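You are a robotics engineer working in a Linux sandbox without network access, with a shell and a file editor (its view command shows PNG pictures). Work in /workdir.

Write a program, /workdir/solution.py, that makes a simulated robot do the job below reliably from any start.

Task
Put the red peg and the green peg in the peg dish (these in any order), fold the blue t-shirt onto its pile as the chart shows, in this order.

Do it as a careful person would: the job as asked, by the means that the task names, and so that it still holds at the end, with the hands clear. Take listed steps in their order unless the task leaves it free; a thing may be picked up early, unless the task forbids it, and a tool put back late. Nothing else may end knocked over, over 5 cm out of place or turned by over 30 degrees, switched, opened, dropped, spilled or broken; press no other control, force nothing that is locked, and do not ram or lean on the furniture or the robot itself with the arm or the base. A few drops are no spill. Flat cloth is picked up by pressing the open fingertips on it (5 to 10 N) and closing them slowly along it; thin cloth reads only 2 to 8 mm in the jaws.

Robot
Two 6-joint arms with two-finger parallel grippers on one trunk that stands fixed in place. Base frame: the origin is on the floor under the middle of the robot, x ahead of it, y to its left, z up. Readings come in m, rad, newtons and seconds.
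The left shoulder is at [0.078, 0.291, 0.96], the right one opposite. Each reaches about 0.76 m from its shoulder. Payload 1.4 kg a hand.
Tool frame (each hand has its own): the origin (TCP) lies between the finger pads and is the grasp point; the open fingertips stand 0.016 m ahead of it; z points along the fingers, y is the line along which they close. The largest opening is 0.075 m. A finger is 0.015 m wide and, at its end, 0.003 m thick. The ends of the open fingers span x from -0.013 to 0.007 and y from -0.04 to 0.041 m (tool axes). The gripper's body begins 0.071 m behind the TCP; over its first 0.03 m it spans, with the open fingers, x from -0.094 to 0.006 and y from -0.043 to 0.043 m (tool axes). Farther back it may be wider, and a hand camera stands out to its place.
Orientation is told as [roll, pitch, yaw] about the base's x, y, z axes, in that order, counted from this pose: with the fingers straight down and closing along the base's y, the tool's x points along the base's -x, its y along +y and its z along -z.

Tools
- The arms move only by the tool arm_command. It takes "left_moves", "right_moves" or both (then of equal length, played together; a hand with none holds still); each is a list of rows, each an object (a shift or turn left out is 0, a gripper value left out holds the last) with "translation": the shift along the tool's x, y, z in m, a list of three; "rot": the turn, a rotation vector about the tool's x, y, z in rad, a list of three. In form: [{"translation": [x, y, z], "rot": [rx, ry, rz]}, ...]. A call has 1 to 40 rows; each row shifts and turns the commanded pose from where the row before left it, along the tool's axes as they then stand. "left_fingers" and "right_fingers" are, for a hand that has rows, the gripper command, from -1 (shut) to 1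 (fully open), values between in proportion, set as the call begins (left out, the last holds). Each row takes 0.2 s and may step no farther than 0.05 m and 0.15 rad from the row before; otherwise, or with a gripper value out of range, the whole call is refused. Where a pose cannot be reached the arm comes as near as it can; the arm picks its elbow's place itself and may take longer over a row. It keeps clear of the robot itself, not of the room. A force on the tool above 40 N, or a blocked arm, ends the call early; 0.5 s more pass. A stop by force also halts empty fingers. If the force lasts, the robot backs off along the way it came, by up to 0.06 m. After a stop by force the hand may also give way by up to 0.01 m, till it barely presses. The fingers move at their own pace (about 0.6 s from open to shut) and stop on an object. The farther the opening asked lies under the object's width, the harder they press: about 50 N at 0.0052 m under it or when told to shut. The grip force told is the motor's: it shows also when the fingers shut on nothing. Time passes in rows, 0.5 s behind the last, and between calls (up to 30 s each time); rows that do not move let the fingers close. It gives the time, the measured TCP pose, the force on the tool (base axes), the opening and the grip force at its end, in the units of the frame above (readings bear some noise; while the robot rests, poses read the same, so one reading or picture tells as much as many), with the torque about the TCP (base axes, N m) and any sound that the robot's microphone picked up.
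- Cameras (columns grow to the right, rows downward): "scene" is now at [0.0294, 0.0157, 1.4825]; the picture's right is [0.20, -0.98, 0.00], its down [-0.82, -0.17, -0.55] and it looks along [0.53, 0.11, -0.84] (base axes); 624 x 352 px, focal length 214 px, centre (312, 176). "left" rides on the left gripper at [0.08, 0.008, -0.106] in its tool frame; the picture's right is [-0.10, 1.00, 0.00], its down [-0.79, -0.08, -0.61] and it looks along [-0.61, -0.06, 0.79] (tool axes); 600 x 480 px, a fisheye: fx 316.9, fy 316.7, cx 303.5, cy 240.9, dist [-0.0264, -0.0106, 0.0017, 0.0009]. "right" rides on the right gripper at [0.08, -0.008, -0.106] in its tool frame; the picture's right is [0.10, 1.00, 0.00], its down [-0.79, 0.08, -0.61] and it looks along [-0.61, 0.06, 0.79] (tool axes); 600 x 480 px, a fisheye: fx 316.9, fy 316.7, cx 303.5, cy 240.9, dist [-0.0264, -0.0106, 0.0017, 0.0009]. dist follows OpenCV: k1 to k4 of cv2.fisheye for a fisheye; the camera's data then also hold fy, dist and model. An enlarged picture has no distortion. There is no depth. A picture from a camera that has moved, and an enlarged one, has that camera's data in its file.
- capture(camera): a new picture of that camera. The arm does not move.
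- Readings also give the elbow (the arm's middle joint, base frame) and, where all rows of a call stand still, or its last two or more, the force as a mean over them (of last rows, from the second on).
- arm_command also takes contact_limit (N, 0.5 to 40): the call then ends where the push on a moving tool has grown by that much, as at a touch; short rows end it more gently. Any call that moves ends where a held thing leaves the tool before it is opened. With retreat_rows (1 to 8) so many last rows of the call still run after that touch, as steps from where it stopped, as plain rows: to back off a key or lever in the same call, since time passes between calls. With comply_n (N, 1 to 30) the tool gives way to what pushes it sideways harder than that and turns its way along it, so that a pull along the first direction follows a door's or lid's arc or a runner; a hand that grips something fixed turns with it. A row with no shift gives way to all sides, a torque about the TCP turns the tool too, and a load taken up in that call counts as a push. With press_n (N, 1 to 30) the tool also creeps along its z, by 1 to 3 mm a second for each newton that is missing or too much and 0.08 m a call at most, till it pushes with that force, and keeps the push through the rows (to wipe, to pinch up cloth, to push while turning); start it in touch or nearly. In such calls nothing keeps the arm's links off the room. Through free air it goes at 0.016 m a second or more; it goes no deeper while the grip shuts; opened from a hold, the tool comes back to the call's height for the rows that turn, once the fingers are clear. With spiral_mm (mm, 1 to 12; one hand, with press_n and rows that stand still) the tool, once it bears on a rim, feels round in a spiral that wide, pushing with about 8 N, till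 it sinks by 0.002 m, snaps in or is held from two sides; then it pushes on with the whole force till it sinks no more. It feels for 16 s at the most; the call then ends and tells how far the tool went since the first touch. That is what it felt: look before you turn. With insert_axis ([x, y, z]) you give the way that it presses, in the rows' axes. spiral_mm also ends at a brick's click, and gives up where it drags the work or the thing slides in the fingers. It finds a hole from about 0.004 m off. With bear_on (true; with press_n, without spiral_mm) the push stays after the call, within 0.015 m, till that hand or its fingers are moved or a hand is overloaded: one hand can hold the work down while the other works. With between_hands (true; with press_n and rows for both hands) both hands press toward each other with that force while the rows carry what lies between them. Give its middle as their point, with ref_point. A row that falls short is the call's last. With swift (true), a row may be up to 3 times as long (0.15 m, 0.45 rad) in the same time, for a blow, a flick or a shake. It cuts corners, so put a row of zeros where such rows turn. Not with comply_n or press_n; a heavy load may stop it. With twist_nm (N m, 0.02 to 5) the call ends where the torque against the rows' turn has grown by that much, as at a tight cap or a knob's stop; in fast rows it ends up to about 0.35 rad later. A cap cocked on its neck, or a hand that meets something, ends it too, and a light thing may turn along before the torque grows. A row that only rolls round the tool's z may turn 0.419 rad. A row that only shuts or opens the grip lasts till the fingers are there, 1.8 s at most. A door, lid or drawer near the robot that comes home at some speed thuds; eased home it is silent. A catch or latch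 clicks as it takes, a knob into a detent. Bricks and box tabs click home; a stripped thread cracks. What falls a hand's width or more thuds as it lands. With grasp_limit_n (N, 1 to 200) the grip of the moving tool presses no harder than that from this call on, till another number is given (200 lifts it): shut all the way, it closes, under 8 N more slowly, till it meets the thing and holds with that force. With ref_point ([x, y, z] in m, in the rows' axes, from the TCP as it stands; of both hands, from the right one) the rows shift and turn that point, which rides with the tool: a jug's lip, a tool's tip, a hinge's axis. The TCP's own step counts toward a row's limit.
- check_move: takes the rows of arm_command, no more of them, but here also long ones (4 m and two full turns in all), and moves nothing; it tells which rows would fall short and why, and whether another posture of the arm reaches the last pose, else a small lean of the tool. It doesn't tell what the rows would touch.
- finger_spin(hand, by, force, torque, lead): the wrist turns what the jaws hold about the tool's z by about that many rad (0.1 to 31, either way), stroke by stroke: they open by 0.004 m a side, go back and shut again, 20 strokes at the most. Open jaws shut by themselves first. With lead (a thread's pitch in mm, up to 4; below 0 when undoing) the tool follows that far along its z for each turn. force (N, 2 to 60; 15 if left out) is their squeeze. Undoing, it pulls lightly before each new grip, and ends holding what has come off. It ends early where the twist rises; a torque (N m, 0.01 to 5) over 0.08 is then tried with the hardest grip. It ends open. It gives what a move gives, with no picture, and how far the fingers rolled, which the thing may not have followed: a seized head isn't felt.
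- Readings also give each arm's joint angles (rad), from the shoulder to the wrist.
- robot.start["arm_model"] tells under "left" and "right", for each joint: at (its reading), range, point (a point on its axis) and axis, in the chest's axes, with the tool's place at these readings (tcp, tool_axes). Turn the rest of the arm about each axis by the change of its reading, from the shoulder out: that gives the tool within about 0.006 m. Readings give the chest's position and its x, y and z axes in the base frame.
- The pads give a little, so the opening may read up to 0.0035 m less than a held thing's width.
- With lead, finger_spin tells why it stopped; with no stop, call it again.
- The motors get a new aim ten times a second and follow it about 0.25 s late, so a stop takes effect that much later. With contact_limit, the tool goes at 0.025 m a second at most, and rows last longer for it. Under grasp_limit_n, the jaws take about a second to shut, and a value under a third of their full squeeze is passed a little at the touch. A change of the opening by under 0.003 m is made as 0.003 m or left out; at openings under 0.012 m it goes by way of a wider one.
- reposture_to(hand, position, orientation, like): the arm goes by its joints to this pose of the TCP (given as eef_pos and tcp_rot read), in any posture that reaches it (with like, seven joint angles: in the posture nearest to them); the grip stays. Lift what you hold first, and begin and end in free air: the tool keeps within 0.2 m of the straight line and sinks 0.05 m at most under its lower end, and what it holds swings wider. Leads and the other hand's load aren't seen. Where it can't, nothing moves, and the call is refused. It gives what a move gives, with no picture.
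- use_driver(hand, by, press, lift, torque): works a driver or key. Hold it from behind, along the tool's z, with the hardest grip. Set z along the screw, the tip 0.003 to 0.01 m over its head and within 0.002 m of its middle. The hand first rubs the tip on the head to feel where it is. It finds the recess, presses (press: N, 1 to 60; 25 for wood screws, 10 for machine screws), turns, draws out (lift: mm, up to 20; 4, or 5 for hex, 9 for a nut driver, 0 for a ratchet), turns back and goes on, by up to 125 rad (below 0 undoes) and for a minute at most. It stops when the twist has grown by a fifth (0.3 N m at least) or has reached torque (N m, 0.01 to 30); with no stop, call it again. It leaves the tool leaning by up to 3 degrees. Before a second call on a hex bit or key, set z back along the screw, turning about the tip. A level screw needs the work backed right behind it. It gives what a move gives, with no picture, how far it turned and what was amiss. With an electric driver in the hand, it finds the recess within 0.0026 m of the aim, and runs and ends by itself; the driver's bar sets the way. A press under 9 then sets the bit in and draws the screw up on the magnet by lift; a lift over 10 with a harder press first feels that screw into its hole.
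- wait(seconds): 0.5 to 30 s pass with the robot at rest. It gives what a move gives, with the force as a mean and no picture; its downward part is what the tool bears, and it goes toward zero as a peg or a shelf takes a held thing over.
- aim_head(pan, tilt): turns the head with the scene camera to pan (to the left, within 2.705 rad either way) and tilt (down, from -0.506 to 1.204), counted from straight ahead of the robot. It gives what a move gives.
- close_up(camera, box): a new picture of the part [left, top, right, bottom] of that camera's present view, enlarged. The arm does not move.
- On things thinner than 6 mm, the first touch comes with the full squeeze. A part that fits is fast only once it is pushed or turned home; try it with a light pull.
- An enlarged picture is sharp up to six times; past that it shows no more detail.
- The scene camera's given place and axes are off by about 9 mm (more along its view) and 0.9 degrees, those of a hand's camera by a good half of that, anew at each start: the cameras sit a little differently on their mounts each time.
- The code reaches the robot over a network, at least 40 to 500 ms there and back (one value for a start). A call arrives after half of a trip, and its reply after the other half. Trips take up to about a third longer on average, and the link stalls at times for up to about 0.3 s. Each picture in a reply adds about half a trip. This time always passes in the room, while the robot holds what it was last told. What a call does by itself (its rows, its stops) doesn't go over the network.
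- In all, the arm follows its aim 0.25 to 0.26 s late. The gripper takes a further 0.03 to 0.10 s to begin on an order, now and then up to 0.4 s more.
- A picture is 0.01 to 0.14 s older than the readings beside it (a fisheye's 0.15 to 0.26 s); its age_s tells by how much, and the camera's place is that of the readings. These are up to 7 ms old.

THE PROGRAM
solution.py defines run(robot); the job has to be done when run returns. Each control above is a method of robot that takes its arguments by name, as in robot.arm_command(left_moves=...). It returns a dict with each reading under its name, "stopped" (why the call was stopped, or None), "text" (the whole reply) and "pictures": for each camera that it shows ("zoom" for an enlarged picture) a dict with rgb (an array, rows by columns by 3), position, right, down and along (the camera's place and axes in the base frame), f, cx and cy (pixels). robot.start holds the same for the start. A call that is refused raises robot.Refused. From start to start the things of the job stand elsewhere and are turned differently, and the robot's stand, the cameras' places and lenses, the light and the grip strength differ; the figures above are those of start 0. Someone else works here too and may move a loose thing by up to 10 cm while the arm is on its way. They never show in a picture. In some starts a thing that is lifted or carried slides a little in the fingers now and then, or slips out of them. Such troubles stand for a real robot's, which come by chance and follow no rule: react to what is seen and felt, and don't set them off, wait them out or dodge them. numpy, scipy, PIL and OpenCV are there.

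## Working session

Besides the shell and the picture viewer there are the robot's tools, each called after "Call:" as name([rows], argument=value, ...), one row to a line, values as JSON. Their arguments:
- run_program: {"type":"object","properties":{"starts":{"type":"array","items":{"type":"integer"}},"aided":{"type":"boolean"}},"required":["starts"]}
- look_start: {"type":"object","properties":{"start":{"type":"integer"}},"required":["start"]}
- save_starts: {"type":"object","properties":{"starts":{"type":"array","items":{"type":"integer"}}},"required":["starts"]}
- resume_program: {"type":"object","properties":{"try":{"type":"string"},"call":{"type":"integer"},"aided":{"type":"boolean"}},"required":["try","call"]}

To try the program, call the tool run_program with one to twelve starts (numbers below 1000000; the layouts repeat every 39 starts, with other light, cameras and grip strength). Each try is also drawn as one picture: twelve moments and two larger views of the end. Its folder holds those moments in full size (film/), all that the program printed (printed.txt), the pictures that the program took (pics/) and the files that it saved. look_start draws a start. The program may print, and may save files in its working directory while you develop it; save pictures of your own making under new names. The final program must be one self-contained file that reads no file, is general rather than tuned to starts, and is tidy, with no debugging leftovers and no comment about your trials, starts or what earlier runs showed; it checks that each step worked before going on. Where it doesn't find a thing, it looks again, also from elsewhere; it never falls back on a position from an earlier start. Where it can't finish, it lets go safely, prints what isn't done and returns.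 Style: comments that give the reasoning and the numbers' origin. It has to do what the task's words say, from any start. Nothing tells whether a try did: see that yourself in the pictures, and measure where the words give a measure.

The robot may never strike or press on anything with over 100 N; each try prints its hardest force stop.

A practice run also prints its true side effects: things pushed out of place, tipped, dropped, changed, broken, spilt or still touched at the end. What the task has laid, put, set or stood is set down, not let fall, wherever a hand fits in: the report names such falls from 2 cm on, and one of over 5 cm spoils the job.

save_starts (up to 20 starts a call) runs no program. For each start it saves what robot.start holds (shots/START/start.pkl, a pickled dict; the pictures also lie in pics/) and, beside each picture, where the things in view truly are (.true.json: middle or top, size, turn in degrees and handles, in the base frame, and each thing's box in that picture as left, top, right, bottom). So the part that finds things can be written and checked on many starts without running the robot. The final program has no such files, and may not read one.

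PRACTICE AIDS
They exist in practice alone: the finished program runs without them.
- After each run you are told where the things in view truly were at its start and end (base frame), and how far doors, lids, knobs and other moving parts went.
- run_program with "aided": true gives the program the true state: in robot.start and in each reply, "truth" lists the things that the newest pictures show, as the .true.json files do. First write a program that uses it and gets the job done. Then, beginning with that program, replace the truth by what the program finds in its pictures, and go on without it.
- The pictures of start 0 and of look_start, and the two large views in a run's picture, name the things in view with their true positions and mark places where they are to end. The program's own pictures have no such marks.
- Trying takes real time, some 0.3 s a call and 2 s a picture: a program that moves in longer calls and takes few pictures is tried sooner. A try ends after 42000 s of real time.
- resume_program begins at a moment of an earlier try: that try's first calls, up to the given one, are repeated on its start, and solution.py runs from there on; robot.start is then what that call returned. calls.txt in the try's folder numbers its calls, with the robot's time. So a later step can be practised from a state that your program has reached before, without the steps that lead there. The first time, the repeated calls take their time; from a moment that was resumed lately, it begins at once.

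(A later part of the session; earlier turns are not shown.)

Call:
run_program(starts=[313,314,321,322,336,340,343,346,347,344,324,383], aided=true)

```text
start 313: the program crashed; ended at 86 s after 45 calls; force stops 0; side effects: none; picture: runs/045_start313/film.png
truly, at the start (base frame, m): peg middle [0.419, 0.05, 0.748], turned -85.0 degrees; peg dish top [0.446, 0.457, 0.744], turned -177.0 degrees; peg middle [0.475, -0.059, 0.748], turned -126.0 degrees; blue t-shirt middle [0.597, 0.18, 0.766], its own corners (two of the hem, then the upper outer ends) [[0.616, 0.179, 0.741], [0.568, 0.225, 0.741], [0.537, 0.254, 0.745], [0.68, 0.127, 0.741]], the middle of its top edge [0.566, 0.291, 0.741], 24% lying open; peg dish middle [0.446, 0.457, 0.755], turned -177.0 degrees; folded blue t-shirt middle [0.518, -0.212, 0.771], turned -94.0 degrees; folded blue t-shirt middle [0.528, -0.224, 0.75], turned -97.0 degrees
truly, at the end (base frame, m): peg middle [0.419, 0.05, 0.748], turned -85.0 degrees; peg dish top [0.446, 0.457, 0.744], turned -177.0 degrees; peg middle [0.501, -0.085, 0.748], turned 178.0 degrees; blue t-shirt middle [0.597, 0.18, 0.766], its own corners (two of the hem, then the upper outer ends) [[0.616, 0.179, 0.741], [0.568, 0.225, 0.741], [0.537, 0.254, 0.745], [0.68, 0.127, 0.741]], the middle of its top edge [0.566, 0.291, 0.741], 24% lying open; peg dish middle [0.446, 0.457, 0.755], turned -177.0 degrees
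Traceback (most recent call last):
  File "solution.py", line 2074, in run
    _dev(robot); raise SystemError('experiment only')
                 ^^^^^^^^^^^^^^^^^^^^^^^^^^^^^^^^^^^^
SystemError: experiment only

start 314: the program crashed; ended at 40 s after 23 calls; force stops 0; side effects: none; picture: runs/045_start314/film.png
truly, at the start (base frame, m): peg middle [0.312, 0.27, 0.748], turned -15.0 degrees; peg dish top [0.48, 0.43, 0.744], turned -90.0 degrees; peg middle [0.446, -0.081, 0.748], turned 12.0 degrees; blue t-shirt middle [0.461, 0.1, 0.766], its own corners (two of the hem, then the upper outer ends) [[0.479, 0.093, 0.741], [0.446, 0.151, 0.741], [0.424, 0.187, 0.745], [0.526, 0.025, 0.741]], the middle of its top edge [0.463, 0.215, 0.741], 24% lying open; folded blue t-shirt middle [0.463, -0.336, 0.771], turned -86.0 degrees; folded blue t-shirt middle [0.476, -0.341, 0.75], turned -88.0 degrees; peg dish middle [0.48, 0.43, 0.755], turned -90.0 degrees
truly, at the end (base frame, m): peg middle [0.312, 0.27, 0.748], turned -15.0 degrees; peg dish top [0.48, 0.43, 0.744], turned -90.0 degrees; peg middle [0.484, -0.236, 0.748], turned -5.0 degrees; blue t-shirt middle [0.461, 0.1, 0.765], its own corners (two of the hem, then the upper outer ends) [[0.479, 0.093, 0.741], [0.446, 0.151, 0.741], [0.424, 0.187, 0.745], [0.526, 0.025, 0.741]], the middle of its top edge [0.463, 0.215, 0.741], 24% lying open; folded blue t-shirt middle [0.433, -0.325, 0.771], turned -93.0 degrees; peg dish middle [0.48, 0.43, 0.755], turned -90.0 degrees; folded blue t-shirt middle [0.442, -0.337, 0.75], turned -96.0 degrees
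Traceback (most recent call last):
  File "solution.py", line 2074, in run
    _dev(robot); raise SystemError('experiment only')
                 ^^^^^^^^^^^^^^^^^^^^^^^^^^^^^^^^^^^^
SystemError: experiment only

start 321: the program crashed; ended at 55 s after 36 calls; force stops 0; side effects: none; picture: runs/045_start321/film.png
truly, at the start (base frame, m): peg middle [0.314, 0.537, 0.748], turned -128.0 degrees; peg dish top [0.379, 0.348, 0.744], turned 86.0 degrees; peg middle [0.35, -0.03, 0.748], turned -160.0 degrees; blue t-shirt middle [0.488, 0.106, 0.766], its own corners (two of the hem, then the upper outer ends) [[0.506, 0.1, 0.741], [0.469, 0.156, 0.741], [0.446, 0.191, 0.745], [0.557, 0.036, 0.741]], the middle of its top edge [0.482, 0.221, 0.741], 24% lying open; peg dish middle [0.379, 0.348, 0.755], turned 86.0 degrees; folded blue t-shirt middle [0.456, -0.29, 0.771], turned -117.0 degrees; folded blue t-shirt middle [0.46, -0.297, 0.75], turned -119.0 degrees
truly, at the end (base frame, m): peg middle [0.314, 0.537, 0.748], turned -128.0 degrees; peg dish top [0.379, 0.348, 0.744], turned 86.0 degrees; peg middle [0.35, -0.03, 0.748], turned -160.0 degrees; blue t-shirt middle [0.488, 0.106, 0.765], its own corners (two of the hem, then the upper outer ends) [[0.506, 0.1, 0.741], [0.469, 0.156, 0.741], [0.446, 0.191, 0.745], [0.557, 0.036, 0.741]], the middle of its top edge [0.482, 0.221, 0.741], 24% lying open; peg dish middle [0.379, 0.348, 0.755], turned 86.0 degrees; folded blue t-shirt middle [0.433, -0.296, 0.771], turned -102.0 degrees; folded blue t-shirt middle [0.442, -0.307, 0.75], turned -102.0 degrees
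Traceback (most recent call last):
  File "solution.py", line 2074, in run
    _dev(robot); raise SystemError('experiment only')
                 ^^^^^^^^^^^^^^^^^^^^^^^^^^^^^^^^^^^^
SystemError: experiment only

start 322: the program crashed; ended at 72 s after 38 calls; force stops 0; side effects: none; picture: runs/045_start322/film.png
truly, at the start (base frame, m): peg middle [0.483, 0.577, 0.748], turned 18.0 degrees; peg dish top [0.335, 0.435, 0.744], turned 71.0 degrees; peg middle [0.391, -0.005, 0.748], turned -108.0 degrees; blue t-shirt middle [0.489, 0.158, 0.766], its own corners (two of the hem, then the upper outer ends) [[0.508, 0.157, 0.741], [0.458, 0.202, 0.741], [0.426, 0.229, 0.745], [0.574, 0.108, 0.741]], the middle of its top edge [0.454, 0.267, 0.741], 24% lying open; peg dish middle [0.335, 0.435, 0.755], turned 71.0 degrees; folded blue t-shirt middle [0.56, -0.242, 0.771], turned -66.0 degrees
truly, at the end (base frame, m): peg middle [0.483, 0.577, 0.748], turned 18.0 degrees; peg dish top [0.335, 0.435, 0.744], turned 71.0 degrees; peg middle [0.391, -0.005, 0.748], turned -108.0 degrees; blue t-shirt middle [0.489, 0.158, 0.766], its own corners (two of the hem, then the upper outer ends) [[0.508, 0.157, 0.741], [0.458, 0.202, 0.741], [0.426, 0.229, 0.745], [0.574, 0.108, 0.741]], the middle of its top edge [0.454, 0.267, 0.741], 24% lying open; peg dish middle [0.335, 0.435, 0.755], turned 71.0 degrees
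Traceback (most recent call last):
  File "solution.py", line 2074, in run
    _dev(robot); raise SystemError('experiment only')
                 ^^^^^^^^^^^^^^^^^^^^^^^^^^^^^^^^^^^^
SystemError: experiment only

start 336: the program crashed; ended at 67 s after 35 calls; force stops 0; side effects: none; picture: runs/045_start336/film.png
truly, at the start (base frame, m): peg middle [0.464, 0.415, 0.748], turned 28.0 degrees; peg dish top [0.53, 0.53, 0.744], turned -90.0 degrees; peg middle [0.356, 0.13, 0.748], turned -98.0 degrees; blue t-shirt middle [0.56, 0.167, 0.766], its own corners (two of the hem, then the upper outer ends) [[0.575, 0.155, 0.741], [0.563, 0.221, 0.741], [0.554, 0.262, 0.745], [0.597, 0.076, 0.741]], the middle of its top edge [0.599, 0.276, 0.741], 24% lying open; folded blue t-shirt middle [0.559, -0.23, 0.771], turned -108.0 degrees; peg dish middle [0.53, 0.53, 0.755], turned -90.0 degrees
truly, at the end (base frame, m): peg middle [0.464, 0.415, 0.748], turned 28.0 degrees; peg dish top [0.53, 0.53, 0.744], turned -90.0 degrees; peg middle [0.356, 0.13, 0.748], turned -98.0 degrees; blue t-shirt middle [0.56, 0.167, 0.766], its own corners (two of the hem, then the upper outer ends) [[0.575, 0.155, 0.741], [0.563, 0.221, 0.741], [0.554, 0.262, 0.745], [0.597, 0.076, 0.741]], the middle of its top edge [0.599, 0.276, 0.741], 24% lying open
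Traceback (most recent call last):
  File "solution.py", line 2074, in run
    _dev(robot); raise SystemError('experiment only')
                 ^^^^^^^^^^^^^^^^^^^^^^^^^^^^^^^^^^^^
SystemError: experiment only

start 340: the program crashed; ended at 61 s after 29 calls; force stops 1, the hardest at 40 N; side effects: none; picture: runs/045_start340/film.png
truly, at the start (base frame, m): peg middle [0.342, 0.282, 0.748], turned 41.0 degrees; peg dish top [0.53, 0.38, 0.744], turned -90.0 degrees; peg middle [0.356, -0.228, 0.748], turned 123.0 degrees; blue t-shirt middle [0.514, 0.058, 0.766], its own corners (two of the hem, then the upper outer ends) [[0.533, 0.057, 0.741], [0.485, 0.103, 0.741], [0.454, 0.132, 0.745], [0.597, 0.005, 0.741]], the middle of its top edge [0.483, 0.169, 0.741], 24% lying open; peg dish middle [0.53, 0.38, 0.755], turned -90.0 degrees
truly, at the end (base frame, m): peg middle [0.342, 0.282, 0.748], turned 41.0 degrees; peg dish top [0.53, 0.38, 0.744], turned -90.0 degrees; peg middle [0.303, -0.233, 0.748], turned 95.0 degrees; blue t-shirt middle [0.514, 0.058, 0.766], its own corners (two of the hem, then the upper outer ends) [[0.533, 0.057, 0.741], [0.485, 0.103, 0.741], [0.454, 0.132, 0.745], [0.597, 0.005, 0.741]], the middle of its top edge [0.483, 0.169, 0.741], 24% lying open
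Traceback (most recent call last):
  File "solution.py", line 2074, in run
    _dev(robot); raise SystemError('experiment only')
                 ^^^^^^^^^^^^^^^^^^^^^^^^^^^^^^^^^^^^
SystemError: experiment only

start 343: the program crashed; ended at 53 s after 29 calls; force stops 1, the hardest at 40 N; side effects: none; picture: runs/045_start343/film.png
truly, at the start (base frame, m): peg middle [0.355, 0.331, 0.748], turned -139.0 degrees; peg dish top [0.411, 0.55, 0.744], turned -131.0 degrees; peg middle [0.477, -0.014, 0.748], turned 83.0 degrees; blue t-shirt middle [0.556, 0.15, 0.766], its own corners (two of the hem, then the upper outer ends) [[0.574, 0.146, 0.741], [0.532, 0.198, 0.741], [0.505, 0.23, 0.745], [0.632, 0.088, 0.741]], the middle of its top edge [0.538, 0.264, 0.741], 24% lying open; folded blue t-shirt middle [0.513, -0.254, 0.771], turned -112.0 degrees; peg dish middle [0.411, 0.55, 0.755], turned -131.0 degrees; folded blue t-shirt middle [0.519, -0.261, 0.75], turned -115.0 degrees
truly, at the end (base frame, m): peg middle [0.355, 0.331, 0.748], turned -139.0 degrees; peg dish top [0.411, 0.55, 0.744], turned -131.0 degrees; peg middle [0.477, -0.014, 0.748], turned 83.0 degrees; blue t-shirt middle [0.556, 0.15, 0.766], its own corners (two of the hem, then the upper outer ends) [[0.574, 0.146, 0.741], [0.532, 0.198, 0.741], [0.505, 0.23, 0.745], [0.632, 0.088, 0.741]], the middle of its top edge [0.538, 0.264, 0.741], 24% lying open; peg dish middle [0.411, 0.55, 0.755], turned -131.0 degrees
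Traceback (most recent call last):
  File "solution.py", line 2074, in run
    _dev(robot); raise SystemError('experiment only')
                 ^^^^^^^^^^^^^^^^^^^^^^^^^^^^^^^^^^^^
SystemError: experiment only

start 346: the program crashed; ended at 67 s after 36 calls; force stops 0; side effects: none; picture: runs/045_start346/film.png
truly, at the start (base frame, m): peg middle [0.373, 0.312, 0.748], turned 176.0 degrees; peg dish top [0.53, 0.53, 0.744], turned -90.0 degrees; peg middle [0.363, 0.021, 0.748], turned -121.0 degrees; blue t-shirt middle [0.545, 0.198, 0.766], its own corners (two of the hem, then the upper outer ends) [[0.564, 0.195, 0.741], [0.52, 0.246, 0.741], [0.492, 0.277, 0.745], [0.623, 0.138, 0.741]], the middle of its top edge [0.524, 0.312, 0.741], 24% lying open; folded blue t-shirt middle [0.569, -0.102, 0.771], turned -104.0 degrees; folded blue t-shirt middle [0.577, -0.113, 0.75], turned -106.0 degrees; peg dish middle [0.53, 0.53, 0.755], turned -90.0 degrees
truly, at the end (base frame, m): peg middle [0.373, 0.312, 0.748], turned 176.0 degrees; peg dish top [0.53, 0.53, 0.744], turned -90.0 degrees; peg middle [0.485, 0.056, 0.748], turned -105.0 degrees; blue t-shirt middle [0.547, 0.198, 0.763], its own corners (two of the hem, then the upper outer ends) [[0.564, 0.195, 0.741], [0.52, 0.246, 0.741], [0.492, 0.277, 0.746], [0.624, 0.137, 0.741]], the middle of its top edge [0.525, 0.311, 0.741], 25% lying open
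Traceback (most recent call last):
  File "solution.py", line 2074, in run
    _dev(robot); raise SystemError('experiment only')
                 ^^^^^^^^^^^^^^^^^^^^^^^^^^^^^^^^^^^^
SystemError: experiment only

start 347: the program crashed; ended at 104 s after 63 calls; force stops 0; side effects: gw tee pile was pushed out of place; picture: runs/045_start347/film.png
truly, at the start (base frame, m): peg middle [0.393, 0.521, 0.748], turned 55.0 degrees; peg dish top [0.53, 0.43, 0.744], turned -90.0 degrees; peg middle [0.498, -0.102, 0.748], turned 87.0 degrees; blue t-shirt middle [0.486, 0.079, 0.766], its own corners (two of the hem, then the upper outer ends) [[0.504, 0.072, 0.741], [0.47, 0.13, 0.741], [0.448, 0.166, 0.745], [0.553, 0.006, 0.741]], the middle of its top edge [0.485, 0.194, 0.741], 24% lying open; folded blue t-shirt middle [0.565, -0.337, 0.771], turned -59.0 degrees; folded blue t-shirt middle [0.577, -0.342, 0.75], turned -62.0 degrees; peg dish middle [0.53, 0.43, 0.755], turned -90.0 degrees
truly, at the end (base frame, m): peg middle [0.393, 0.521, 0.748], turned 55.0 degrees; peg dish top [0.53, 0.43, 0.744], turned -90.0 degrees; peg middle [0.467, 0.001, 0.748], turned -23.0 degrees; blue t-shirt middle [0.487, 0.08, 0.766], its own corners (two of the hem, then the upper outer ends) [[0.504, 0.072, 0.741], [0.47, 0.13, 0.741], [0.448, 0.166, 0.745], [0.553, 0.006, 0.741]], the middle of its top edge [0.485, 0.194, 0.741], 24% lying open
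Traceback (most recent call last):
  File "solution.py", line 2074, in run
    _dev(robot); raise SystemError('experiment only')
                 ^^^^^^^^^^^^^^^^^^^^^^^^^^^^^^^^^^^^
SystemError: experiment only

start 344: the program crashed; ended at 221 s after 153 calls; force stops 0; side effects: none; picture: runs/045_start344/film.png
truly, at the start (base frame, m): peg middle [0.211, 0.211, 0.748], turned 130.0 degrees; peg dish top [0.38, 0.38, 0.744], turned -90.0 degrees; peg middle [0.186, 0.04, 0.748], turned -125.0 degrees; blue t-shirt middle [0.403, -0.017, 0.766], its own corners (two of the hem, then the upper outer ends) [[0.421, -0.02, 0.741], [0.376, 0.029, 0.741], [0.346, 0.059, 0.745], [0.483, -0.074, 0.741]], the middle of its top edge [0.377, 0.095, 0.741], 24% lying open; peg dish middle [0.38, 0.38, 0.755], turned -90.0 degrees; folded blue t-shirt middle [0.432, -0.347, 0.771], turned -88.0 degrees; folded blue t-shirt middle [0.443, -0.354, 0.75], turned -91.0 degrees
truly, at the end (base frame, m): peg middle [0.211, 0.211, 0.748], turned 130.0 degrees; peg dish top [0.38, 0.38, 0.744], turned -90.0 degrees; peg middle [0.186, 0.04, 0.748], turned -125.0 degrees; blue t-shirt middle [0.403, -0.017, 0.766], its own corners (two of the hem, then the upper outer ends) [[0.421, -0.02, 0.741], [0.376, 0.029, 0.741], [0.346, 0.059, 0.745], [0.483, -0.074, 0.741]], the middle of its top edge [0.377, 0.095, 0.741], 24% lying open; peg dish middle [0.38, 0.38, 0.755], turned -90.0 degrees; folded blue t-shirt middle [0.432, -0.347, 0.771], turned -88.0 degrees; folded blue t-shirt middle [0.443, -0.354, 0.75], turned -91.0 degrees
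Traceback (most recent call last):
  File "solution.py", line 2074, in run
    _dev(robot); raise SystemError('experiment only')
                 ^^^^^^^^^^^^^^^^^^^^^^^^^^^^^^^^^^^^
SystemError: experiment only

start 324: the program crashed; ended at 96 s after 56 calls; force stops 0; side effects: none; picture: runs/045_start324/film.png
truly, at the start (base frame, m): peg middle [0.214, 0.17, 0.748], turned 175.0 degrees; peg dish top [0.304, 0.388, 0.744], turned 138.0 degrees; peg middle [0.24, -0.188, 0.748], turned -69.0 degrees; blue t-shirt middle [0.402, 0.115, 0.766], its own corners (two of the hem, then the upper outer ends) [[0.417, 0.104, 0.741], [0.402, 0.169, 0.741], [0.393, 0.21, 0.745], [0.442, 0.025, 0.741]], the middle of its top edge [0.437, 0.225, 0.741], 24% lying open; folded blue t-shirt middle [0.412, -0.123, 0.771], turned -83.0 degrees; peg dish middle [0.304, 0.388, 0.755], turned 138.0 degrees; folded blue t-shirt middle [0.425, -0.125, 0.75], turned -86.0 degrees
truly, at the end (base frame, m): peg middle [0.299, 0.36, 0.752], turned 48.0 degrees; peg dish top [0.301, 0.385, 0.744], turned 137.0 degrees; peg middle [0.286, 0.393, 0.752], turned 52.0 degrees; blue t-shirt middle [0.399, 0.115, 0.762], its own corners (two of the hem, then the upper outer ends) [[0.416, 0.104, 0.741], [0.396, 0.17, 0.741], [0.386, 0.211, 0.745], [0.442, 0.025, 0.741]], the middle of its top edge [0.435, 0.231, 0.742], 25% lying open; peg dish middle [0.301, 0.385, 0.755], turned 137.0 degrees
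Traceback (most recent call last):
  File "solution.py", line 2074, in run
    _dev(robot); raise SystemError('experiment only')
                 ^^^^^^^^^^^^^^^^^^^^^^^^^^^^^^^^^^^^
SystemError: experiment only

start 383: the program crashed; ended at 184 s after 144 calls; force stops 0; side effects: none; picture: runs/045_start383/film.png
truly, at the start (base frame, m): peg middle [0.211, 0.211, 0.748], turned 130.0 degrees; peg dish top [0.38, 0.38, 0.744], turned -90.0 degrees; peg middle [0.186, 0.04, 0.748], turned -125.0 degrees; blue t-shirt middle [0.403, -0.017, 0.766], its own corners (two of the hem, then the upper outer ends) [[0.421, -0.02, 0.741], [0.376, 0.029, 0.741], [0.346, 0.059, 0.745], [0.483, -0.074, 0.741]], the middle of its top edge [0.377, 0.095, 0.741], 24% lying open; peg dish middle [0.38, 0.38, 0.755], turned -90.0 degrees; folded blue t-shirt middle [0.432, -0.347, 0.771], turned -88.0 degrees; folded blue t-shirt middle [0.443, -0.354, 0.75], turned -91.0 degrees
truly, at the end (base frame, m): peg middle [0.167, 0.164, 0.747], turned 109.0 degrees; peg dish top [0.38, 0.38, 0.744], turned -90.0 degrees; peg middle [0.186, 0.04, 0.748], turned -125.0 degrees; blue t-shirt middle [0.403, -0.017, 0.766], its own corners (two of the hem, then the upper outer ends) [[0.421, -0.02, 0.741], [0.376, 0.029, 0.741], [0.346, 0.059, 0.745], [0.483, -0.074, 0.741]], the middle of its top edge [0.377, 0.095, 0.741], 24% lying open; peg dish middle [0.38, 0.38, 0.755], turned -90.0 degrees; folded blue t-shirt middle [0.432, -0.347, 0.771], turned -88.0 degrees; folded blue t-shirt middle [0.443, -0.354, 0.75], turned -91.0 degrees
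Traceback (most recent call last):
  File "solution.py", line 2074, in run
    _dev(robot); raise SystemError('experiment only')
                 ^^^^^^^^^^^^^^^^^^^^^^^^^^^^^^^^^^^^
SystemError: experiment only
```

```bash
cd /workdir; cp -r runs/045_* keep/ 2>/dev/null; for s in 313 314 321 322 336 340 343 346 347; do echo == $s; grep -E '# push|# pile|TRUE|!!|ALL DONE' runs/045_start$s/log.txt | cut -c1-260; done
```

```text
== 313
   # pile [ 0.518 -0.238] -4.45 misfit 0.0049
   # TRUE [('peg di', [0.446, 0.457, 0.755], -177.0)]
   # pile [ 0.518 -0.238] -4.45 misfit 0.0049
   # pile [ 0.462 -0.105] 2.712 misfit 0.0046
   # TRUE [('peg di', [0.446, 0.457, 0.755], -177.0)]
   # push pile side 3 slant 0.25 way 0.1266 turn 0.0 expect [ 0.499 -0.226] hand 1 opening 0.075 short 0.0
   # push level 0.0143 [-1.  -0.4  6.7]
   # push pile side 3 slant 0.25 way 0.1266 turn 0.0 expect [ 0.499 -0.226] hand 1 opening 0.075 short 0.0
   # push level 0.0025 [2.6 3.7 8. ]
   # pile [ 0.463 -0.254] -10.8957 misfit 0.0047
   # push pile side 1 slant -0.25 way 0.0729 turn 0.0 expect [ 0.494 -0.188] hand 1 opening 0.075 short 0.0
   # push level -0.0029 [ 1.4 -1.8  6.9]
   # pile [ 0.476 -0.206] -8.7471 misfit 0.0045
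   # push pile side 0 slant -0.25 way 0.042 turn 0.0 expect [ 0.515 -0.223] hand 1 opening 0.075 short 0.0
   # push level 0.0045 [-1.5 -0.5  9. ]
   # pile [ 0.483 -0.209] -10.1795 misfit 0.0071
   # push pile side 0 slant -0.125 way 0.042 turn 0.0 expect [ 0.523 -0.221] hand 1 opening 0.075 short 0.03
   # push level 0.0058 [-0.5  1.6  9.3]
   # pile [ 0.557 -0.211] -6.5986 misfit 0.0079
   # push pile side 3 slant -0.25 way 0.042 turn -3.6055 expect [ 0.54 -0.25] hand 1 opening 0.0209 short -0.025
   # push level 0.0067 [4.5 3.9 7.5]
   # pile [ 0.544 -0.248] -14.5013 misfit 0.0086
   # TRUE [('peg di', [0.446, 0.457, 0.755], -177.0)]
   # ALL DONE [ 0.027 -0.01 ]
== 314
   # pile [ 0.455 -0.345] 3.0096 misfit 0.0042
   # TRUE [('peg di', [0.48, 0.43, 0.755], -90.0), ('folded', [0.463, -0.336, 0.771], -86.0), ('folded', [0.476, -0.341, 0.75], -88.0)]
   # pile [ 0.455 -0.345] 3.0096 misfit 0.0042
   # pile [ 0.418 -0.204] 8.0229 misfit 0.004
   # TRUE [('peg di', [0.48, 0.43, 0.755], -90.0)]
   # push pile side 3 slant 0.125 way 0.1266 turn 0.0 expect [ 0.452 -0.326] hand 1 opening 0.075 short 0.0
   # push level 0.0121 [-3.5 -2.7  5.8]
   # push pile side 3 slant 0.125 way 0.1266 turn 0.0 expect [ 0.452 -0.326] hand 1 opening 0.075 short 0.0
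   # push level 0.0018 [-1.6 -1.6  8.3]
   # pile [ 0.424 -0.332] -4.1524 misfit 0.0044
   # TRUE [('folded', [0.433, -0.325, 0.771], -93.0), ('peg di', [0.48, 0.43, 0.755], -90.0), ('folded', [0.442, -0.337, 0.75], -96.0)]
   # ALL DONE [-0.031  0.012]
== 321
   # pile [ 0.452 -0.302] -26.421 misfit 0.0044
   # TRUE [('peg di', [0.379, 0.348, 0.755], 86.0), ('folded', [0.456, -0.29, 0.771], -117.0), ('folded', [0.46, -0.297, 0.75], -119.0)]
   # pile [ 0.452 -0.302] -26.421 misfit 0.0044
   # pile [ 0.409 -0.185] -5.6513 misfit 0.0044
   # pile [ 0.408 -0.185] -5.6513 misfit 0.0044
   # pile [ 0.407 -0.184] -5.6513 misfit 0.0044
   # TRUE [('peg di', [0.379, 0.348, 0.755], 86.0)]
   # push pile side 3 slant 0.25 way 0.1669 turn 0.0 expect [ 0.433 -0.349] hand 1 opening 0.075 short 0.0
   # push level 0.0039 [-1.3  1.5  7.7]
   # pile [ 0.421 -0.359] -5.6513 misfit 0.0043
   # push pile side 1 slant -0.125 way 0.0553 turn -9.5048 expect [ 0.437 -0.307] hand 1 opening 0.075 short 0.0
   # push level -0.0012 [-0.9 -0.4  6.9]
   # pile [ 0.429 -0.311] -10.8589 misfit 0.004
   # TRUE [('peg di', [0.379, 0.348, 0.755], 86.0), ('folded', [0.433, -0.296, 0.771], -102.0), ('folded', [0.442, -0.307, 0.75], -102.0)]
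   # ALL DONE [-0.023 -0.008]
== 322
   # pile [ 0.559 -0.241] 22.5213 misfit 0.0041
   # TRUE [('peg di', [0.335, 0.435, 0.755], 71.0)]
   # pile [ 0.559 -0.241] 22.5213 misfit 0.0041
   # pile [ 0.453 -0.155] 16.7918 misfit 0.0043
   # pile [ 0.451 -0.154] 16.7918 misfit 0.0043
   # pile [ 0.451 -0.151] 17.508 misfit 0.0043
   # TRUE [('peg di', [0.335, 0.435, 0.755], 71.0)]
   # push pile side 3 slant 0.25 way 0.1266 turn 0.0 expect [ 0.518 -0.259] hand 1 opening 0.075 short 0.0
   # push level 0.0012 [-2.5 -1.8  6.8]
   # pile [ 0.5   -0.263] 18.2242 misfit 0.0042
   # push pile side 0 slant 0.0 way 0.0553 turn 0.0 expect [ 0.552 -0.246] hand 1 opening 0.075 short 0.0
   # push level 0.0103 [-0.7 -1.4  9.2]
   # pile [ 0.534 -0.25 ] 20.3727 misfit 0.0057
   # TRUE [('peg di', [0.335, 0.435, 0.755], 71.0)]
   # ALL DONE [-0.024 -0.009]
== 336
   # pile [ 0.545 -0.228] -19.4832 misfit 0.0047
   # TRUE []
   # pile [ 0.543 -0.228] -19.4832 misfit 0.0047
   # pile [ 0.443 -0.125] -0.862 misfit 0.0046
   # TRUE []
   # push pile side 3 slant 0.125 way 0.0961 turn -8.2566 expect [ 0.447 -0.221] hand 1 opening 0.075 short 0.0
   # push level -0.0008 [-1.5 -2.7  5.7]
   # pile [ 0.435 -0.219] -15.5645 misfit 0.0041
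   # push pile side 3 slant 0.25 way 0.1266 turn -10.883 expect [ 0.42  -0.345] hand 1 opening 0.075 short 0.0018
   # push level -0.0005 [-5.  -4.2  5. ]
   # pile [ 0.406 -0.339] -33.6094 misfit 0.0043
   # push pile side 1 slant -0.25 way 0.1669 turn 0.0 expect [ 0.53  -0.227] hand 1 opening 0.075 short 0.0
   # push level 0.0066 [-1.7 -0.5  9.3]
   # pile [ 0.518 -0.225] -35.0418 misfit 0.0045
   # push pile side 0 slant 0.0 way 0.0241 turn 4.1506 expect [ 0.538 -0.239] hand 1 opening 0.075 short 0.0
   # push level 0.009 [-1.7 -0.4  9.4]
   # pile [ 0.534 -0.237] -34.4722 misfit 0.0064
   # TRUE []
   # ALL DONE [-0.011 -0.009]
== 340
   # pile [ 0.624 -0.37 ] 8.7426 misfit 0.0045
   # TRUE []
   # pile [ 0.624 -0.37 ] 8.7426 misfit 0.0046
   # pile [ 0.404 -0.225] 10.175 misfit 0.0042
   # TRUE [('folded', [0.419, -0.217, 0.771], -80.0)]
   # push pile side 3 slant 0.125 way 0.1266 turn 21.766 expect [ 0.464 -0.336] hand 1 opening 0.075 short 0.0
   # push level -0.0003 [-0.7  0.9  6.9]
   # pile [ 0.458 -0.328] 31.9409 misfit 0.005
   # push pile side 0 slant -0.25 way 0.1266 turn -10.883 expect [ 0.581 -0.302] hand 1 opening 0.075 short 0.0
      !! stopped in row 5 (right hand): the force on the tool passed its limit at 40 N (the readings are from after the stop); the commanded pose is now the measured one
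   # push level 0.0071 [-0.5  1.4  6.7]
   # pile [ 0.555 -0.288] 24.6389 misfit 0.0065
   # push pile side 3 slant 0.25 way 0.0961 turn -8.2566 expect [ 0.61  -0.366] hand 1 opening 0.075 short 0.0089
   # push level 0.0001 [-4.3 -0.5  6.7]
   # pile [ 0.594 -0.376] 16.3823 misfit 0.007
   # TRUE []
   # ALL DONE [-0.03  -0.006]
== 343
   # pile [ 0.49  -0.235] -22.0129 misfit 0.0049
   # TRUE [('peg di', [0.411, 0.55, 0.755], -131.0)]
   # pile [ 0.49  -0.235] -22.0129 misfit 0.0049
      !! stopped in row 8 (right hand): the force on the tool passed its limit at 40 N (the readings are from after the stop); the commanded pose is now the measured one
   # pile [ 0.438 -0.142] 1.6216 misfit 0.005
   # TRUE [('peg di', [0.411, 0.55, 0.755], -131.0)]
   # push pile side 3 slant 0.25 way 0.0729 turn -12.5282 expect [ 0.45  -0.214] hand 1 opening 0.075 short 0.0
   # push level 0.0012 [-2.  -1.1  8.9]
   # pile [ 0.442 -0.194] -10.9066 misfit 0.0049
   # push pile side 3 slant 0.25 way 0.0961 turn 0.0 expect [ 0.448 -0.29 ] hand 1 opening 0.075 short 0.0202
   # push level 0.003 [2.  2.5 7.3]
   # pile [ 0.442 -0.278] -10.9066 misfit 0.0048
   # push pile side 1 slant -0.25 way 0.0553 turn -4.7524 expect [ 0.467 -0.229] hand 1 opening 0.075 short 0.0
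   # push level -0.0006 [-0.4 -1.7  7.9]
   # pile [ 0.467 -0.217] -22.821 misfit 0.005
   # TRUE [('peg di', [0.411, 0.55, 0.755], -131.0)]
   # ALL DONE [-0.023  0.018]
== 346
   # pile [ 0.574 -0.097] -14.9128 misfit 0.0053
   # TRUE []
   # pile [ 0.574 -0.097] -14.1966 misfit 0.0053
   # pile [ 0.507 -0.05 ] 10.1541 misfit 0.0044
   # pile [ 0.502 -0.05 ] 12.3027 misfit 0.0044
   # pile [ 0.485 -0.036] 10.8703 misfit 0.0043
   # TRUE []
   # push pile side 0 slant 0.0 way 0.0961 turn -16.5133 expect [ 0.58  -0.031] hand 0 opening 0.075 short 0.0
   # push level 0.0041 [-1.7  2.   8.7]
   # pile [ 0.588 -0.031] -6.3592 misfit 0.0074
   # push pile side 3 slant 0.0 way 0.0553 turn 0.0 expect [ 0.582 -0.086] hand 0 opening 0.0338 short 0.0
   # push level 0.0041 [ 1.  -0.2  9.2]
   # pile [ 0.582 -0.074] -4.9268 misfit 0.0064
   # TRUE []
   # ALL DONE [0.008 0.022]
== 347
   # pile [ 0.556 -0.356] 29.4726 misfit 0.0056
   # TRUE []
   # pile [ 0.556 -0.356] 29.4726 misfit 0.0055
   # pile [ 0.404 -0.23 ] 9.4191 misfit 0.0091
   # TRUE []
   # push pile side 1 slant -0.125 way 0.042 turn 7.2111 expect [ 0.4   -0.189] hand 1 opening 0.075 short 0.0
   # push level 0.0198 [-1.4  0.3  7.7]
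   # push pile side 1 slant -0.125 way 0.042 turn 7.2111 expect [ 0.4   -0.189] hand 1 opening 0.075 short 0.0
   # push level 0.0196 [-3.   0.6  7.5]
   # push pile side 1 slant -0.125 way 0.042 turn 7.2111 expect [ 0.4   -0.189] hand 1 opening 0.075 short 0.0
   # push level 0.0198 [ 2.4 -1.4  7.6]
   # push pile side 1 slant -0.125 way 0.042 turn 7.2111 expect [ 0.4   -0.189] hand 1 opening 0.075 short 0.0
   # push level 0.0196 [-2.5  0.5  7.1]
   # push pile side 1 slant -0.125 way 0.042 turn 7.2111 expect [ 0.4   -0.189] hand 1 opening 0.075 short 0.0
   # push level 0.0192 [-1.5 -0.2  7.5]
   # push pile side 1 slant -0.125 way 0.042 turn 7.2111 expect [ 0.4   -0.189] hand 1 opening 0.075 short 0.0
   # push level 0.02 [-2.4  0.3  6.8]
   # push pile side 1 slant -0.125 way 0.042 turn 7.2111 expect [ 0.4   -0.189] hand 1 opening 0.075 short 0.0
   # push level 0.02 [ 2.  -1.6  7.1]
   # push pile side 1 slant -0.125 way 0.042 turn 7.2111 expect [ 0.4   -0.189] hand 1 opening 0.075 short 0.0
   # push level 0.0203 [ 1.8 -2.2  7. ]
   # push pile side 1 slant -0.125 way 0.042 turn 7.2111 expect [ 0.4   -0.189] hand 1 opening 0.075 short 0.0
   # push level 0.0001 [-5.8  2.4  5.8]
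   # pile [ 0.426 -0.135] 45.9943 misfit 0.0103
   # push pile side 3 slant -0.125 way 0.22 turn -18.9076 expect [ 0.534 -0.326] hand 1 opening 0.075 short 0.0
   # push level 0.004 [-1.7  1.4  8.3]
   # pile [ 0.58  -0.332] 42.1268 misfit 0.0108
   # TRUE []
   # ALL DONE [0.024 0.024]
```

```bash
cd /workdir; cat p/f_push.py
```

```text
# ---------------------------------------------------------------- sliding the pile and the dish
# Both may stand where the shirt has to be spread, and the pile where only one hand reaches it.
# They are slid as far as need be, and back again in the end.
PILE_SIZE, DISH_SIZE = np.array([0.212, 0.176]), np.array([0.13, 0.12])
PUSH_GAP = 0.035        # the fingers come down this far from a side, which covers the head camera's error
CORNERS = np.array([[1, 1], [-1, 1], [-1, -1], [1, -1], [1, 1]]) / 2
# All pushes that are considered: the way, the side, the slant off its normal (with more, the
# fingers slide along the side), and the turn on the way.
WAYS, SIDES, SLANTS, TURNS = (a.ravel() for a in np.meshgrid(
    np.geomspace(0.008, 0.22, 13), np.arange(4) * np.pi / 2, np.linspace(-0.25, 0.25, 5),
    np.linspace(-3, 3, 5), indexing='ij'))
TURNS = TURNS * WAYS


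def placed(points, middle, angle):
    """Points (ahead, to the left) of a thing, for one or many poses of it."""
    ahead = heading(np.asarray(angle))[..., None, :]
    return middle[..., None, :] + points[:, :1] * ahead + points[:, 1:] * across(ahead)


def drawing_path(body, start, goal, top):
    """The best hand, and its joints on the way, for drawing a flat thing from one middle and angle to another."""
    shares, best = np.linspace(0, 1, 7), (np.inf, None)
    turns = shares * wrap(goal[1] - start[1])
    tracks = placed(np.array([[0, 0], [-0.03, 0], [-0.06, 0], [0.04, 0]]),
                    start[0] + np.outer(shares, goal[0] - start[0]), start[1] + turns)
    for hand, k in itertools.product(BOTH, range(tracks.shape[1])):
        track = at_height(tracks[:, k] + body.offset(hand), top)
        costs, poses = grips(body.room, hand, track[0], start[1] + np.pi / 2, np.pi / 2, 0.5, turns[-1])
        axes = forward(hand, poses)[1]
        path = inverse(hand, track[:, None], np.array([turned(axes, turn) for turn in turns]))
        costs += (0.15 * k + 10 * beyond(np.maximum(JOINT_MIN - path, path - JOINT_MAX)).max((0, 2))
                  + 100 * beyond(MARGIN - body.room.clearance(forward(hand, path)[2])).max((0, 2)))
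        if costs.size and costs.min() < best[0]:
            best = (costs.min(), (hand, path[:, np.argmin(costs)]))
    if best[1] is None:
        raise Blocked('a thing that has to be slid is out of reach')
    note('drag hand', best[1][0], 'cost', best[0])  #dev
    return best[1]


def draw(body, start, goal, top, force):
    """Lay the open fingers on a flat thing and draw it over the table. Returns where its middle has got to."""
    hand, path = drawing_path(body, start, goal, top)
    tips = forward(hand, path)[0]
    body.transit({hand: shifted(hand, path[0], 0.06 * UP)}, opening=FULL_OPENING)
    body.press({hand: tips[0]}, force)
    # The soft arm trails a dragging command by some 0.001 m for each newton, so that reaches farther.
    error, lead = body.tip(hand) - tips[0], at_height(0.001 * force * unit((tips[-1] - tips[0])[:2]), 0.0)
    rows = np.tile(body.joints(), (len(path), 1, 1))
    rows[1:, hand] = [pressing(hand, shifted(hand, q, error + lead), force) for q in path[1:]]
    body.play(rows, [hand], 0.1)
    note('drag short', tips[-1] + error - body.tip(hand))  #dev
    middle = goal[0] + (body.tip(hand) - error - tips[-1])[:2]
    body.lead({hand: [body.tip(hand) + 0.06 * UP]})
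    body.park()
    return middle


class Box:
    """The pile or the dish: where it stands, where it was found, and how it is slid."""

    def __init__(self, body, name, colour_map, size, top, middle, angle):
        self.body, self.name, self.colour_map, self.size, self.top = body, name, colour_map, size, top
        self.middle, self.angle = middle, angle
        self.border = along_border(CORNERS * size, 0.012)
        self.gap = PUSH_GAP
        self.shortfall = {}                 # by how much pushes fell short, for each hand and side
        self.beside = np.zeros(MAP_SHAPE, bool)     # map of what has its colour but is no part of it
        self.locate()
        self.home = (self.middle, self.angle)

    def locate(self):
        """Look for the box round where it should be.

        The head sees the near sides low and the far sides high, so the outline is taken at
        two thirds of the height. A shirt on top makes that up to 0.01 m wider all round.
        """
        view = self.body.scene(self.middle + 0.27 * heading(np.arange(8) * np.pi / 4))
        seen = self.colour_map(view, (TABLE + 2 * self.top) / 3) & ~self.beside
        fits = [fit_shape(grown(seen, -rim), self.border, self.middle, self.angle, 0.12, 0.5) for rim in (0, 0.01)]
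        misfit, self.middle, self.angle = min(fits, key=lambda fit: fit[0])
        note(self.name, self.middle, np.degrees(self.angle), 'misfit', misfit)  #dev
        if misfit > 0.016:
            raise Trouble(f'the {self.name} is not in sight')
        corners = placed(CORNERS * self.size, self.middle, self.angle)
        self.map = polygon(corners)
        self.cover = hull(self.map | polygon(view.cast(view.pixels(at_height(corners, self.top)), TABLE)))
        self.body.room.put(self.name, self.map, self.top)

    def from_home(self, middle, angle):
        return length(middle - self.home[0]) + self.size[0] / 2 * np.abs(wrap(angle - self.home[1]))

    def best_pose(self, cost):
        """Of the poses within 0.35 m and 0.4 rad of the present one, that of the least cost."""
        x, y, turn = (a.ravel() for a in np.meshgrid(*[np.linspace(-0.35, 0.35, 71)] * 2, np.linspace(-0.4, 0.4, 9)))
        middles, angles = self.middle + np.stack([x, y], -1), self.angle + turn
        best = np.argmin(cost(middles, angles))
        return middles[best], angles[best]

    def drag(self, cost):
        """Draw the box to the pose of the least cost. At 13 N the folded shirts hold better on each other than on the table."""
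        for _ in range(3):
            middle, angle = self.best_pose(cost)
            note('drag goal', middle, np.degrees(angle), 'cost', cost(self.middle, self.angle), '->', cost(middle, angle))  #dev
            if cost(self.middle, self.angle) < cost(middle, angle) + 0.018:
                return
            with self.body.room.touching(self.name):
                self.middle, self.angle = draw(self.body, (self.middle, self.angle), (middle, angle), self.top, 13.0), angle
            self.locate()

    def _contacts(self):
        """Where each push meets its side, and whether that is possible.

        Friction under a sliding box acts at its corners, so a force whose line passes the middle
        at d bends its way by d / (half diagonal)^2 for each metre. Two fingertips carry the
        force anywhere between them.
        """
        inward, across_side = heading(self.angle + SIDES), np.abs(np.sin(SIDES)) > 0.5
        deep, wide = self.size[1 * across_side] / 2, self.size[1 * ~across_side] / 2
        wanted = -((deep ** 2 + wide ** 2) * TURNS / WAYS + deep * np.sin(SLANTS)) / np.cos(SLANTS)
        aside = np.clip(wanted, 0.055 - wide, wide - 0.055)
        possible = (np.abs(wanted - aside) < 0.03) & ((SLANTS == 0) | (self.name == 'pile'))     # the dish is too smooth for a slant
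        return aside[:, None] * across(inward) - deep[:, None] * inward, possible

    def _pose(self, k, contact):
        """The best hand, joints and opening with which push k begins, or None.

        The flat side of the fingers faces the box, or their slanting side if they lean well
        back. Where they lean sideways for reach they are brought together, so that the upper
        fingertip stays below the top of the lowest shirt; so they steer it for 0.1 m at the most.
        """
        inward = heading(self.angle + SIDES[k])
        lead, lean = (a.ravel() for a in np.meshgrid([-0.05, -0.2, 0.55], np.linspace(-0.7, 0.7, 15)))
        axes = tool_axes(bearing(inward) + np.pi * (lead < 0), lead)
        axes = Rotation.from_rotvec(np.outer(lean, at_height(inward, 0.0))).as_matrix() @ axes
        opening = np.minimum(FULL_OPENING, 0.01 / (np.abs(np.sin(lean)) + 1e-6))
        heights = TABLE + opening / 2 * np.abs(np.sin(lean))
        tips = np.stack([self.middle + contact - self.gap * inward, self._track(k, contact)[-1]])
        q = inverse(BOTH[:, None, None], at_height(tips, 0.0)[:, None] + np.outer(heights, UP),
                    np.stack([axes, turned(axes, TURNS[k])]))
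        spare = np.minimum(q - JOINT_MIN, JOINT_MAX - q).min((1, 3))
        cost = 2 * lean ** 2 + (lead + 0.2) ** 2 + 2 * np.maximum(0.2 - spare, 0)
        usable = (spare > 0.02) & ((opening > 0.06) | (WAYS[k] < 0.1))
        for hand, way in sorted(zip(*np.nonzero(usable)), key=cost.__getitem__)[:8]:
            # A camera that fits under the trunk's plate still has to get down past it.
            passed = shifted(hand, q[hand, :, way], np.arange(0, 0.1, 0.02)[:, None, None] * UP)
            if self.body.room.clearance(forward(hand, passed)[2]).min() > MARGIN / 2:
                return hand, q[hand, 0, way], opening[way]
        return None

    def _track(self, k, contact):
        shares = np.linspace(0, 1, 5)
        ahead = heading(self.angle + SIDES[k] + SLANTS[k] + shares * TURNS[k] / 2)
        return (self.middle + shares[:, None] * WAYS[k] * ahead
                + length(contact) * heading(bearing(contact) + shares * TURNS[k]))

    def _plan(self, cost, room_left):
        """The first of the two pushes that lower the cost most, or None if none is worth making."""
        contacts, possible = self._contacts()
        _, short, spots = np.unique(np.round(contacts / 0.03), True, True, axis=0)
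        possible &= np.array([self._pose(k, contacts[k]) is not None for k in short])[spots.ravel()]
        pushes = np.flatnonzero(possible)
        effort = 0.008 + WAYS[pushes] * (0.02 + 0.2 * SLANTS[pushes] ** 2) + 0.01 * np.abs(TURNS[pushes])

        def after(middle, angle):
            return (middle + WAYS[pushes, None] * heading(angle + (SIDES + SLANTS + TURNS / 2)[pushes]),
                    angle + TURNS[pushes])

        middles, angles = after(self.middle, self.angle)
        once = cost(middles, angles)
        twice = np.min(cost(*after(middles[:, None], angles[:, None])) + effort, -1, initial=np.inf)
        total = effort + np.minimum(once, 0.92 * twice + 0.08 * once) + 3 * np.maximum(-room_left(middles), 0)
        for best in np.argsort(total)[:400]:
            if total[best] > cost(self.middle, self.angle) - 0.006:
                break
            if pose := self._pose(pushes[best], contacts[pushes[best]]):
                return pushes[best], contacts[pushes[best]], *pose
        return None

    def push(self, cost, free):
        """Push the box by its sides to where the cost of its middle and angle is least.

        free maps the distance to other things and to the table's edge.
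        """
        body, spare = self.body, min(sample(free, self.middle), self.size[1] / 2 + 0.01)
        for _ in range(10):
            with body.room.touching(self.name):
                plan = self._plan(cost, lambda middles: sample(free, middles) - spare)
            if not plan:
                return
            self._shove(*plan)

    def _shove(self, k, contact, hand, q, opening):
        """Make push k, and look where the box has got to."""
        body, inward, track = self.body, heading(self.angle + SIDES[k]), self._track(k, contact)
        goal = track[-1] - length(contact) * heading(bearing(contact) + TURNS[k])
        above, shortfall = (self.top - TABLE + 0.04) * UP, self.shortfall.get((hand, SIDES[k]), 0.0)
        note('push', self.name, 'side', round(SIDES[k] / np.pi * 2), 'slant', SLANTS[k], 'way', WAYS[k], 'turn', np.degrees(TURNS[k]), 'expect', goal, 'hand', hand, 'opening', opening, 'short', shortfall)  #dev
        body.transit({hand: shifted(hand, q, above)}, opening=opening)
        tip, axes, _ = forward(hand, q)
        turns = np.array([turned(axes, share * TURNS[k]) for share in (0, 0, 0.25, 0.5, 0.75, 1, 1, 1)])
        with body.room.touching(self.name):
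            # The readings may be 0.01 m off in height, so the fingers feel for the table and pass just over it.
            body.press({hand: tip}, 4.0)
            note('push level', body.tip(hand)[2] - tip[2], body.force(hand))  #dev
            if body.tip(hand)[2] > tip[2] + 0.012:
                # They stand on the box, and a push from there would only shift its upper part.
                body.lead({hand: [tip + above]})
                self.gap += 0.015
                return body.park()
            tip[2] = body.tip(hand)[2] + 0.003
            track = tip + at_height(track - track[0] + (self.gap + shortfall) * inward, 0.0)
            back = track[-1] - at_height(0.025 * inward, 0.0)
            body.lead({hand: [tip, *track, back, back + above]}, turns={hand: turns}, speed=[0.06] * 2 + [0.1] * 5 + [0.2])
        body.room.put(self.name, self.map | (length(MAP_POINTS - goal) < self.size[0] / 2), self.top)
        body.park()
        self.middle, self.angle, self.gap = goal, self.angle + TURNS[k], PUSH_GAP
        self.locate()
        self.shortfall[hand, SIDES[k]] = np.clip(shortfall + (goal - self.middle) @ inward, -0.025, 0.03)


def find_pile(body, table):
    """The pile is the print with an outline of the right size round it; its angle is that of the collar."""
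    view = body.scene(MAP_POINTS[grown(table.shirt | table.pile, 0.03)][::50])
    cloth, border = cloth_map(view, PILE_TOP - 0.014), along_border(CORNERS * PILE_SIZE, 0.012)
    fits = [fit_shape(cloth, border, sun, angle, 0.024, 0.4) for sun, angle in find_prints(view, PILE_TOP)]
    if not fits:
        raise Trouble('the pile is not in sight')
    return Box(body, 'pile', cloth_map, PILE_SIZE, PILE_TOP, *min(fits, key=lambda fit: fit[0])[1:])
```

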